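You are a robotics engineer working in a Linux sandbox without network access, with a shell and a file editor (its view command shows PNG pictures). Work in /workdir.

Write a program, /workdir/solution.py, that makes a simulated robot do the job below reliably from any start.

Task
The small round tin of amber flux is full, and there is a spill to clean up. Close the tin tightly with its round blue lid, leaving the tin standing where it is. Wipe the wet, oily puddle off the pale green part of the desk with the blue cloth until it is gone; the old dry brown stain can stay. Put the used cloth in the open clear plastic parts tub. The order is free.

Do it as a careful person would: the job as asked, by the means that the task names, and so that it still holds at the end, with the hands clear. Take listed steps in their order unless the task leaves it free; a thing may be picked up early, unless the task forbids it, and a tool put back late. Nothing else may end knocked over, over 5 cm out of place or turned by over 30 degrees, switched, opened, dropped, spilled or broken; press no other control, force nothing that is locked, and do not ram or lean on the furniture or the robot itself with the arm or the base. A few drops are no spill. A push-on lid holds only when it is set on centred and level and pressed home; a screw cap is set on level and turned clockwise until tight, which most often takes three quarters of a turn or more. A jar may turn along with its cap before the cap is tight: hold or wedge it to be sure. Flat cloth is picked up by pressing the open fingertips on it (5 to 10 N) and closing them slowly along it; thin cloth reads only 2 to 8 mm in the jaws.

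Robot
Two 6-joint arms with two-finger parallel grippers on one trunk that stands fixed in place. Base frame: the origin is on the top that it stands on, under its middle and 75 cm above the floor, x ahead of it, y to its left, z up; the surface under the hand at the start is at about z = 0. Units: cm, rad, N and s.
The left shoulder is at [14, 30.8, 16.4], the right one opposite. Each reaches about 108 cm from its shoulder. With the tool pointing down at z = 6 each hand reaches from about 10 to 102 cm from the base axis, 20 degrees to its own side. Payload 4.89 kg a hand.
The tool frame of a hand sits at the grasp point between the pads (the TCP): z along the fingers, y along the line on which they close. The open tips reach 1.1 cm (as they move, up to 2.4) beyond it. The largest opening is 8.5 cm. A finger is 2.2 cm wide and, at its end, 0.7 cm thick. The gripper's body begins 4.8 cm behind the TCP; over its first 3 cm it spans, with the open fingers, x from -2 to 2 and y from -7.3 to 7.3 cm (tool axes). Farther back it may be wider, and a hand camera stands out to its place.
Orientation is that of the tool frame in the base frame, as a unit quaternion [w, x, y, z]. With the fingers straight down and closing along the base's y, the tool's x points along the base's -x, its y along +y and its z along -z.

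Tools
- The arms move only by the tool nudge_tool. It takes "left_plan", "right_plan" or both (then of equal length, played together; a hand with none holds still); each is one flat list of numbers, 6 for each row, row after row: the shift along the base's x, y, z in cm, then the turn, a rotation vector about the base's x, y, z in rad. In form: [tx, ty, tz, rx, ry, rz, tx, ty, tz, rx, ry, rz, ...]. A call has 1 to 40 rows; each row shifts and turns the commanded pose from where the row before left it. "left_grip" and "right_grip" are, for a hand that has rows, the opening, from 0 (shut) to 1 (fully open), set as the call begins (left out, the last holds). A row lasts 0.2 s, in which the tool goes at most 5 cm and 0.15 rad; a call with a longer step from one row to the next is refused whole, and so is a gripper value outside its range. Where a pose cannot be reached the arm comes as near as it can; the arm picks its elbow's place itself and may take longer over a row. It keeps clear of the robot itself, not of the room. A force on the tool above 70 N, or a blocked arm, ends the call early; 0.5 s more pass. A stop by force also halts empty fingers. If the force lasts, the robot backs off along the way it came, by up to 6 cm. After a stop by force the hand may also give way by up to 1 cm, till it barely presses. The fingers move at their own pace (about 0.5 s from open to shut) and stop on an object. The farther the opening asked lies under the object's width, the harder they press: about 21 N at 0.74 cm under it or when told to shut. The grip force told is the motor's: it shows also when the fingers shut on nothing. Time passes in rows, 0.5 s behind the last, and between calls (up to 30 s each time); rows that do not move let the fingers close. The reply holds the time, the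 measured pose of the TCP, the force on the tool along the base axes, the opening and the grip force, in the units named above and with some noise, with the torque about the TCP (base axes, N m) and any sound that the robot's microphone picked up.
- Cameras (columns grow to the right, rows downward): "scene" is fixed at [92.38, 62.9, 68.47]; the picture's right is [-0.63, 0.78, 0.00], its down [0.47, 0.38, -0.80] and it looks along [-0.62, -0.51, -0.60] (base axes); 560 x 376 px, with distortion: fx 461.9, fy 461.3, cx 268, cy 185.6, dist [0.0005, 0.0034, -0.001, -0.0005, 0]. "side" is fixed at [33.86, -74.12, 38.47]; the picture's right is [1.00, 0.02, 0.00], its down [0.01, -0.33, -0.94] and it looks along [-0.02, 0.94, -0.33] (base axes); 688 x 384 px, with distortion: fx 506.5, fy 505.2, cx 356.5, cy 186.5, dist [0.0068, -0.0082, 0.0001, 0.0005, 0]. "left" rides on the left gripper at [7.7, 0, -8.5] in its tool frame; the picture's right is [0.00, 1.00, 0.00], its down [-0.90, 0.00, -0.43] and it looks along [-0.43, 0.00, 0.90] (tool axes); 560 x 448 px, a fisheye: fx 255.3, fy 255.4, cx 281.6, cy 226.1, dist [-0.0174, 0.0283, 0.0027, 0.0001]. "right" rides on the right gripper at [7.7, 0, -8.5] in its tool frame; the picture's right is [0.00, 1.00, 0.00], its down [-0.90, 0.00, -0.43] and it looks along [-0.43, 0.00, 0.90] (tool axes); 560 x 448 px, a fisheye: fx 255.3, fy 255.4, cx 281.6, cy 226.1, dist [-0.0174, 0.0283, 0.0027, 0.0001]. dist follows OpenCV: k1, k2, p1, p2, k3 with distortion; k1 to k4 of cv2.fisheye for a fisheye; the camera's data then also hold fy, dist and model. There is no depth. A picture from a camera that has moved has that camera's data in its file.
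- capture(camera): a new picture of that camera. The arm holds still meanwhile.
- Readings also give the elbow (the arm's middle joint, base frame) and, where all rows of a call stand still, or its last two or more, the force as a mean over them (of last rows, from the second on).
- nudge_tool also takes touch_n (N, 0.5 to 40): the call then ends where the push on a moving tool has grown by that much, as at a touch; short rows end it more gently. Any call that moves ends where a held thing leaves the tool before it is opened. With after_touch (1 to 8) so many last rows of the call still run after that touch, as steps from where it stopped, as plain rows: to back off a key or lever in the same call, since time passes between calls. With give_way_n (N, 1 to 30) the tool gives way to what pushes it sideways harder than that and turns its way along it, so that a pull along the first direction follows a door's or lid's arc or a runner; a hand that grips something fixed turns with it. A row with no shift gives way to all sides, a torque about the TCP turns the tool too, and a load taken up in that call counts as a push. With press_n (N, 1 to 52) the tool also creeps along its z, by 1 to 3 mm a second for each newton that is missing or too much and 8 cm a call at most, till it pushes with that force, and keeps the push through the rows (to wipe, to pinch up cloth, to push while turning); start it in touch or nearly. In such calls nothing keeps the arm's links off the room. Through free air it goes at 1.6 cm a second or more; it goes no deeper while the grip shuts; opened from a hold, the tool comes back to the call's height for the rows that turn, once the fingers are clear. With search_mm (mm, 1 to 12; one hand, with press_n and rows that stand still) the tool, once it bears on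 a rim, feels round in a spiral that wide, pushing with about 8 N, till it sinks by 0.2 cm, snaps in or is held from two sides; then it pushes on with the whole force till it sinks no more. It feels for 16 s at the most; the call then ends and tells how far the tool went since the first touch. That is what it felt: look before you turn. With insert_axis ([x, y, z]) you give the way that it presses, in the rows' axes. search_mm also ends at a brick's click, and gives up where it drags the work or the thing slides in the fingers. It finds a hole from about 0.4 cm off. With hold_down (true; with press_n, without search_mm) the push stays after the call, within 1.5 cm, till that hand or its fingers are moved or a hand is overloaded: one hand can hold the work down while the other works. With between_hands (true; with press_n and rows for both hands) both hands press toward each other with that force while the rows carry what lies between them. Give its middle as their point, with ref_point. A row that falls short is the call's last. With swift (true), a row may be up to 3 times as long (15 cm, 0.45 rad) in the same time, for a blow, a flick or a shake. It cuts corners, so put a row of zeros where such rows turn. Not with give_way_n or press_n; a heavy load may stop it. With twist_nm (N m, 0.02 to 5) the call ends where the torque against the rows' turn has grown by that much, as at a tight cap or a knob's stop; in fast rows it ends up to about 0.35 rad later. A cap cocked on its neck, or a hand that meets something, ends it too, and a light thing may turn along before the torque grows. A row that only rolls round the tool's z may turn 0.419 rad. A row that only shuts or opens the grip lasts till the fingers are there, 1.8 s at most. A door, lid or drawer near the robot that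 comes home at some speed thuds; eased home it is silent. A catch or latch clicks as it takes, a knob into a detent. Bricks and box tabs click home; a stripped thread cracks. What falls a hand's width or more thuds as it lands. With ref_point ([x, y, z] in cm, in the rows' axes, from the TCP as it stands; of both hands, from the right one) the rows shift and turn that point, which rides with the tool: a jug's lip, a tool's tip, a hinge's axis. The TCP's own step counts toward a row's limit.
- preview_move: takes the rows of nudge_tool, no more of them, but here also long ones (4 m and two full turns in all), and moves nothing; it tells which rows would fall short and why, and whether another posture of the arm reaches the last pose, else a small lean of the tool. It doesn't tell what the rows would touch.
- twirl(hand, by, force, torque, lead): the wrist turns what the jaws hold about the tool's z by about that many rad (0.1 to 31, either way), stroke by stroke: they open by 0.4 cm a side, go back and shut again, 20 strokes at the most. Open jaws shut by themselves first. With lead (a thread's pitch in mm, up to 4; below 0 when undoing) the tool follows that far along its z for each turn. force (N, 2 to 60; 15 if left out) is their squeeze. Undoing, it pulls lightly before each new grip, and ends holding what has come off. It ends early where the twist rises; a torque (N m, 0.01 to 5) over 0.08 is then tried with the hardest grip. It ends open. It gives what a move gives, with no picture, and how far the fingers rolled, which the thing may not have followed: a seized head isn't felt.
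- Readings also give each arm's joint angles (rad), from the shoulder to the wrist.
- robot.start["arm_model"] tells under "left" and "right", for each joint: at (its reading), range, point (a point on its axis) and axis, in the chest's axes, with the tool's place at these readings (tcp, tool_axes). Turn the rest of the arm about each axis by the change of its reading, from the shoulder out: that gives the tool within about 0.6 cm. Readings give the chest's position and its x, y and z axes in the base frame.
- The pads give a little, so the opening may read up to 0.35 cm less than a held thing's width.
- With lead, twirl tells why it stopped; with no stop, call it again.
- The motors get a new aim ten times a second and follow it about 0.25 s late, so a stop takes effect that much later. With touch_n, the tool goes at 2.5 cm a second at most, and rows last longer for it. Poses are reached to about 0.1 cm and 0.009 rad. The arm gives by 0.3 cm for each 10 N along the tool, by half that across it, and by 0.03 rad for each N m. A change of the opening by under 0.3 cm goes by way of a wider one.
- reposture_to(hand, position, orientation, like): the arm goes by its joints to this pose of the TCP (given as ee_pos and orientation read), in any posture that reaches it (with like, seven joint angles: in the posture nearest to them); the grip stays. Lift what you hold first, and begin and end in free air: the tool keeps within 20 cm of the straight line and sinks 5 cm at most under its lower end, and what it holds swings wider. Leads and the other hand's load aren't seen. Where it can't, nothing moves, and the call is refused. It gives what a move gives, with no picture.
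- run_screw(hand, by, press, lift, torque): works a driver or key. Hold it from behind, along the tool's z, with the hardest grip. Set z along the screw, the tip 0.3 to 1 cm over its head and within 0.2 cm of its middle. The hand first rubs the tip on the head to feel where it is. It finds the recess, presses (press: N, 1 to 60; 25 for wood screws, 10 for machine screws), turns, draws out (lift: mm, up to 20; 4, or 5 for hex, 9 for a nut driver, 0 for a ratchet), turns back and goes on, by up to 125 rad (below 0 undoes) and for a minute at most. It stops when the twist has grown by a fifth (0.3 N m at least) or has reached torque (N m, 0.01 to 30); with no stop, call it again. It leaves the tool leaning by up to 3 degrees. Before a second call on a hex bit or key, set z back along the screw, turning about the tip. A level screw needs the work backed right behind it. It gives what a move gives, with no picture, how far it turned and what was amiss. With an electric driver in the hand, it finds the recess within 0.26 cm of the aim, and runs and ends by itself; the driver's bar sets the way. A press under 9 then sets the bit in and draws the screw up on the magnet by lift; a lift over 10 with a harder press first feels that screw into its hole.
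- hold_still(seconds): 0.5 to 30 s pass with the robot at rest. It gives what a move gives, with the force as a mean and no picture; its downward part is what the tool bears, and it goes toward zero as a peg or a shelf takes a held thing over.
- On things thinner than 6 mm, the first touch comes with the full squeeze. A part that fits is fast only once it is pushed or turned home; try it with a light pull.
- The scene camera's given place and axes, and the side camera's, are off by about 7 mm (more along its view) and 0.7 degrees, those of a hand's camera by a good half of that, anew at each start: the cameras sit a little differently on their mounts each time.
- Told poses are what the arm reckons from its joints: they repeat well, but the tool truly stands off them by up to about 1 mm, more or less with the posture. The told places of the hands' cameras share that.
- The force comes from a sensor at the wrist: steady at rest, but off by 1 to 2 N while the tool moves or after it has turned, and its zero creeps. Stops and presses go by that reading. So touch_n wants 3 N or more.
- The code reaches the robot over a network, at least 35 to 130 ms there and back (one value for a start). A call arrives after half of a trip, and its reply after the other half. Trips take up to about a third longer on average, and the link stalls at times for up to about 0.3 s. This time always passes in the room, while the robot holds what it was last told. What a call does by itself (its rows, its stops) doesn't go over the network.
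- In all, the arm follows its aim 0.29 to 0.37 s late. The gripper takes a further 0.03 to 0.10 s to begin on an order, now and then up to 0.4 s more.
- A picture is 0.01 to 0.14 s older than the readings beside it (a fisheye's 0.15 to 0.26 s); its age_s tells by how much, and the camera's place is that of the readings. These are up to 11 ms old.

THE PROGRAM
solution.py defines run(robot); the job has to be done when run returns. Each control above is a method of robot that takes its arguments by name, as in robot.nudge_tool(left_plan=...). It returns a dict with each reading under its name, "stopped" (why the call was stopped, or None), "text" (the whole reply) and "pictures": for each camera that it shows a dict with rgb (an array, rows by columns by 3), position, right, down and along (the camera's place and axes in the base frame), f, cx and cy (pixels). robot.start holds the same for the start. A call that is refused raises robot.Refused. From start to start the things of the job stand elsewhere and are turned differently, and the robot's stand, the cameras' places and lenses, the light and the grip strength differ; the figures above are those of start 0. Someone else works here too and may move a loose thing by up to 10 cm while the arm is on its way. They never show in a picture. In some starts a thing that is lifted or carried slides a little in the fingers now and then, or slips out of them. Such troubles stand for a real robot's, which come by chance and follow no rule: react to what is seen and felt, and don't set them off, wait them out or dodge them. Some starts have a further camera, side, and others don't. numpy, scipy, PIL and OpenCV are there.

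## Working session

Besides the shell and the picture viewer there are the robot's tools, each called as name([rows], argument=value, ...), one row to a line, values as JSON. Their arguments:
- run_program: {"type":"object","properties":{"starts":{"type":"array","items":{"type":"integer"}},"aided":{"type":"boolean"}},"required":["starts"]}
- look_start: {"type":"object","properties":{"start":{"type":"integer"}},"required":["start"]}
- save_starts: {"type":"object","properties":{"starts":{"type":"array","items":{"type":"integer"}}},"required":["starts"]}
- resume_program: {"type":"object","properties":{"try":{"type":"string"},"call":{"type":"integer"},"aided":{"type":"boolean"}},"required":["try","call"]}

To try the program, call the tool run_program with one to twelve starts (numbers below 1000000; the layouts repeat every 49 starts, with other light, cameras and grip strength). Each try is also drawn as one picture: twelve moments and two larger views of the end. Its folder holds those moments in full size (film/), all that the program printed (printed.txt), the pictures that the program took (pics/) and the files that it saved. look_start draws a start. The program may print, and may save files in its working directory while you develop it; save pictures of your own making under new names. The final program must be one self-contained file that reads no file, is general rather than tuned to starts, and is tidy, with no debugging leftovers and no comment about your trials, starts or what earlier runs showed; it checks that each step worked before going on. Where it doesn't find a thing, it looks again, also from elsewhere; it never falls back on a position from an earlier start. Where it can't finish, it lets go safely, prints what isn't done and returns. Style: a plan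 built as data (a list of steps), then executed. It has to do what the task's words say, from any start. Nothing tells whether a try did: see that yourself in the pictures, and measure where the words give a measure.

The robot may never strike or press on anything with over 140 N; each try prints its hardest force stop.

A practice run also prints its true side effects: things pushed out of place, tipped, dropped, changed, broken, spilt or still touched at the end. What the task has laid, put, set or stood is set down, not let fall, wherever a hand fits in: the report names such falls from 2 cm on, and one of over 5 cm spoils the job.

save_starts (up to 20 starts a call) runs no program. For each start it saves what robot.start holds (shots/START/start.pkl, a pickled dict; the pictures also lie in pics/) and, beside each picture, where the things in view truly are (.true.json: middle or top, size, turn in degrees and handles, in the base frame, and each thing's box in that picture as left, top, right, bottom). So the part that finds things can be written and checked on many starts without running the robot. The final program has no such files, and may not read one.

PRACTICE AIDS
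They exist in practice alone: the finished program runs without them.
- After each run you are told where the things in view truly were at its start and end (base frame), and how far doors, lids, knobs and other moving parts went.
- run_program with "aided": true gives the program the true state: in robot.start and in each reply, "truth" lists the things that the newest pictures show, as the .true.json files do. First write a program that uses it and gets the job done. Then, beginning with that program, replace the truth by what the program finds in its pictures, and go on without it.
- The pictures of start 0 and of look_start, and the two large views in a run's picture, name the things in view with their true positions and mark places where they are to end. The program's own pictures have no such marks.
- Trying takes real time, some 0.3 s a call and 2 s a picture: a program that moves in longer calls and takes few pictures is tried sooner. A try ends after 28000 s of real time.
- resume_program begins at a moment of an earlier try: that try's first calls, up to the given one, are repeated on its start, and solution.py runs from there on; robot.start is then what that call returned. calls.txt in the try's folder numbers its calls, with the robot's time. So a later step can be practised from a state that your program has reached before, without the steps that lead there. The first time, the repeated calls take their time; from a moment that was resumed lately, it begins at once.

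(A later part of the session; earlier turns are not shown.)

View /workdir/runs/035_start44/film.png

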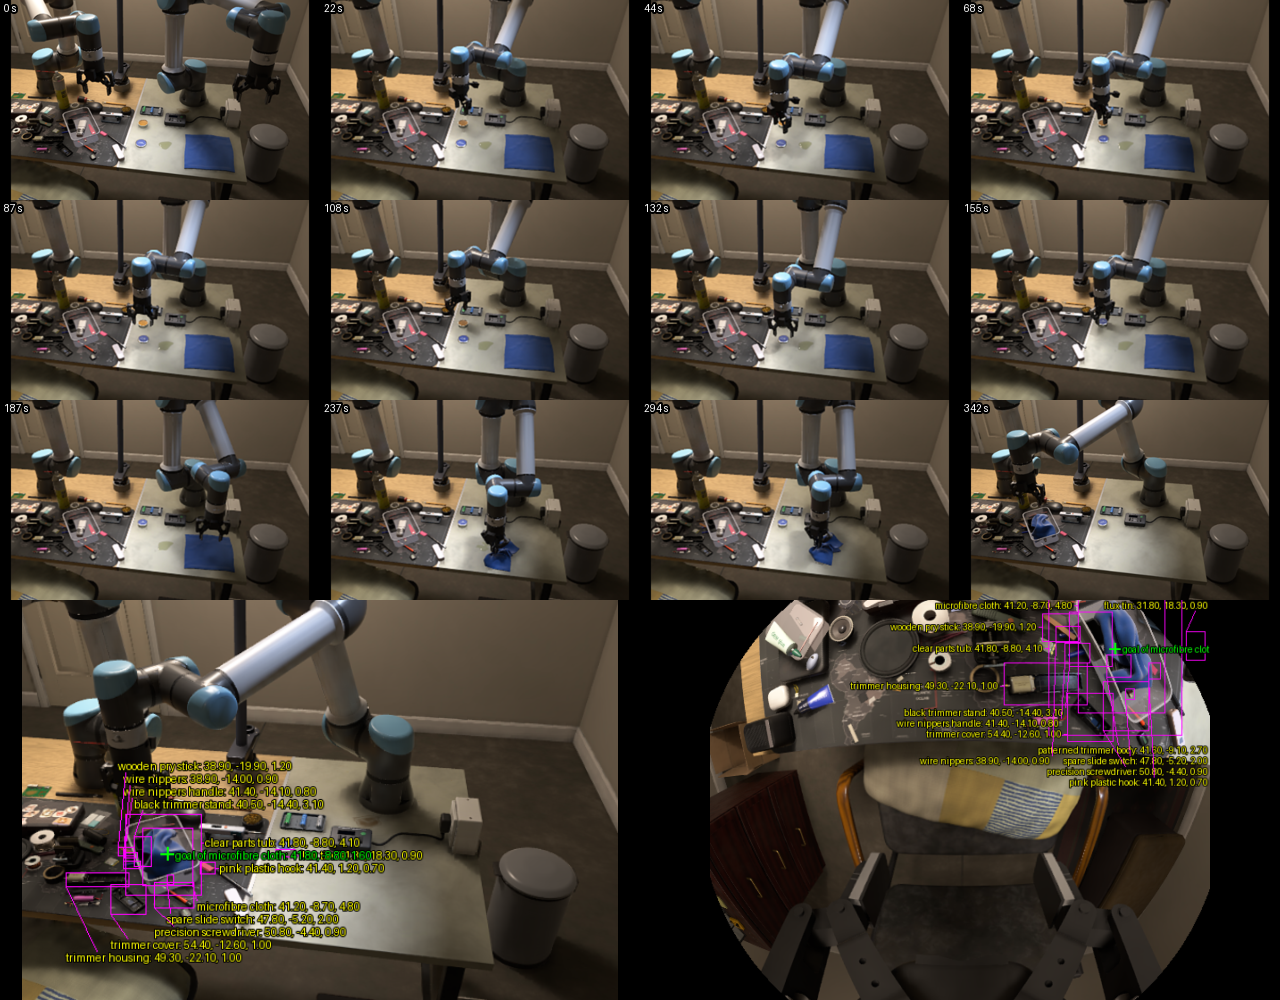

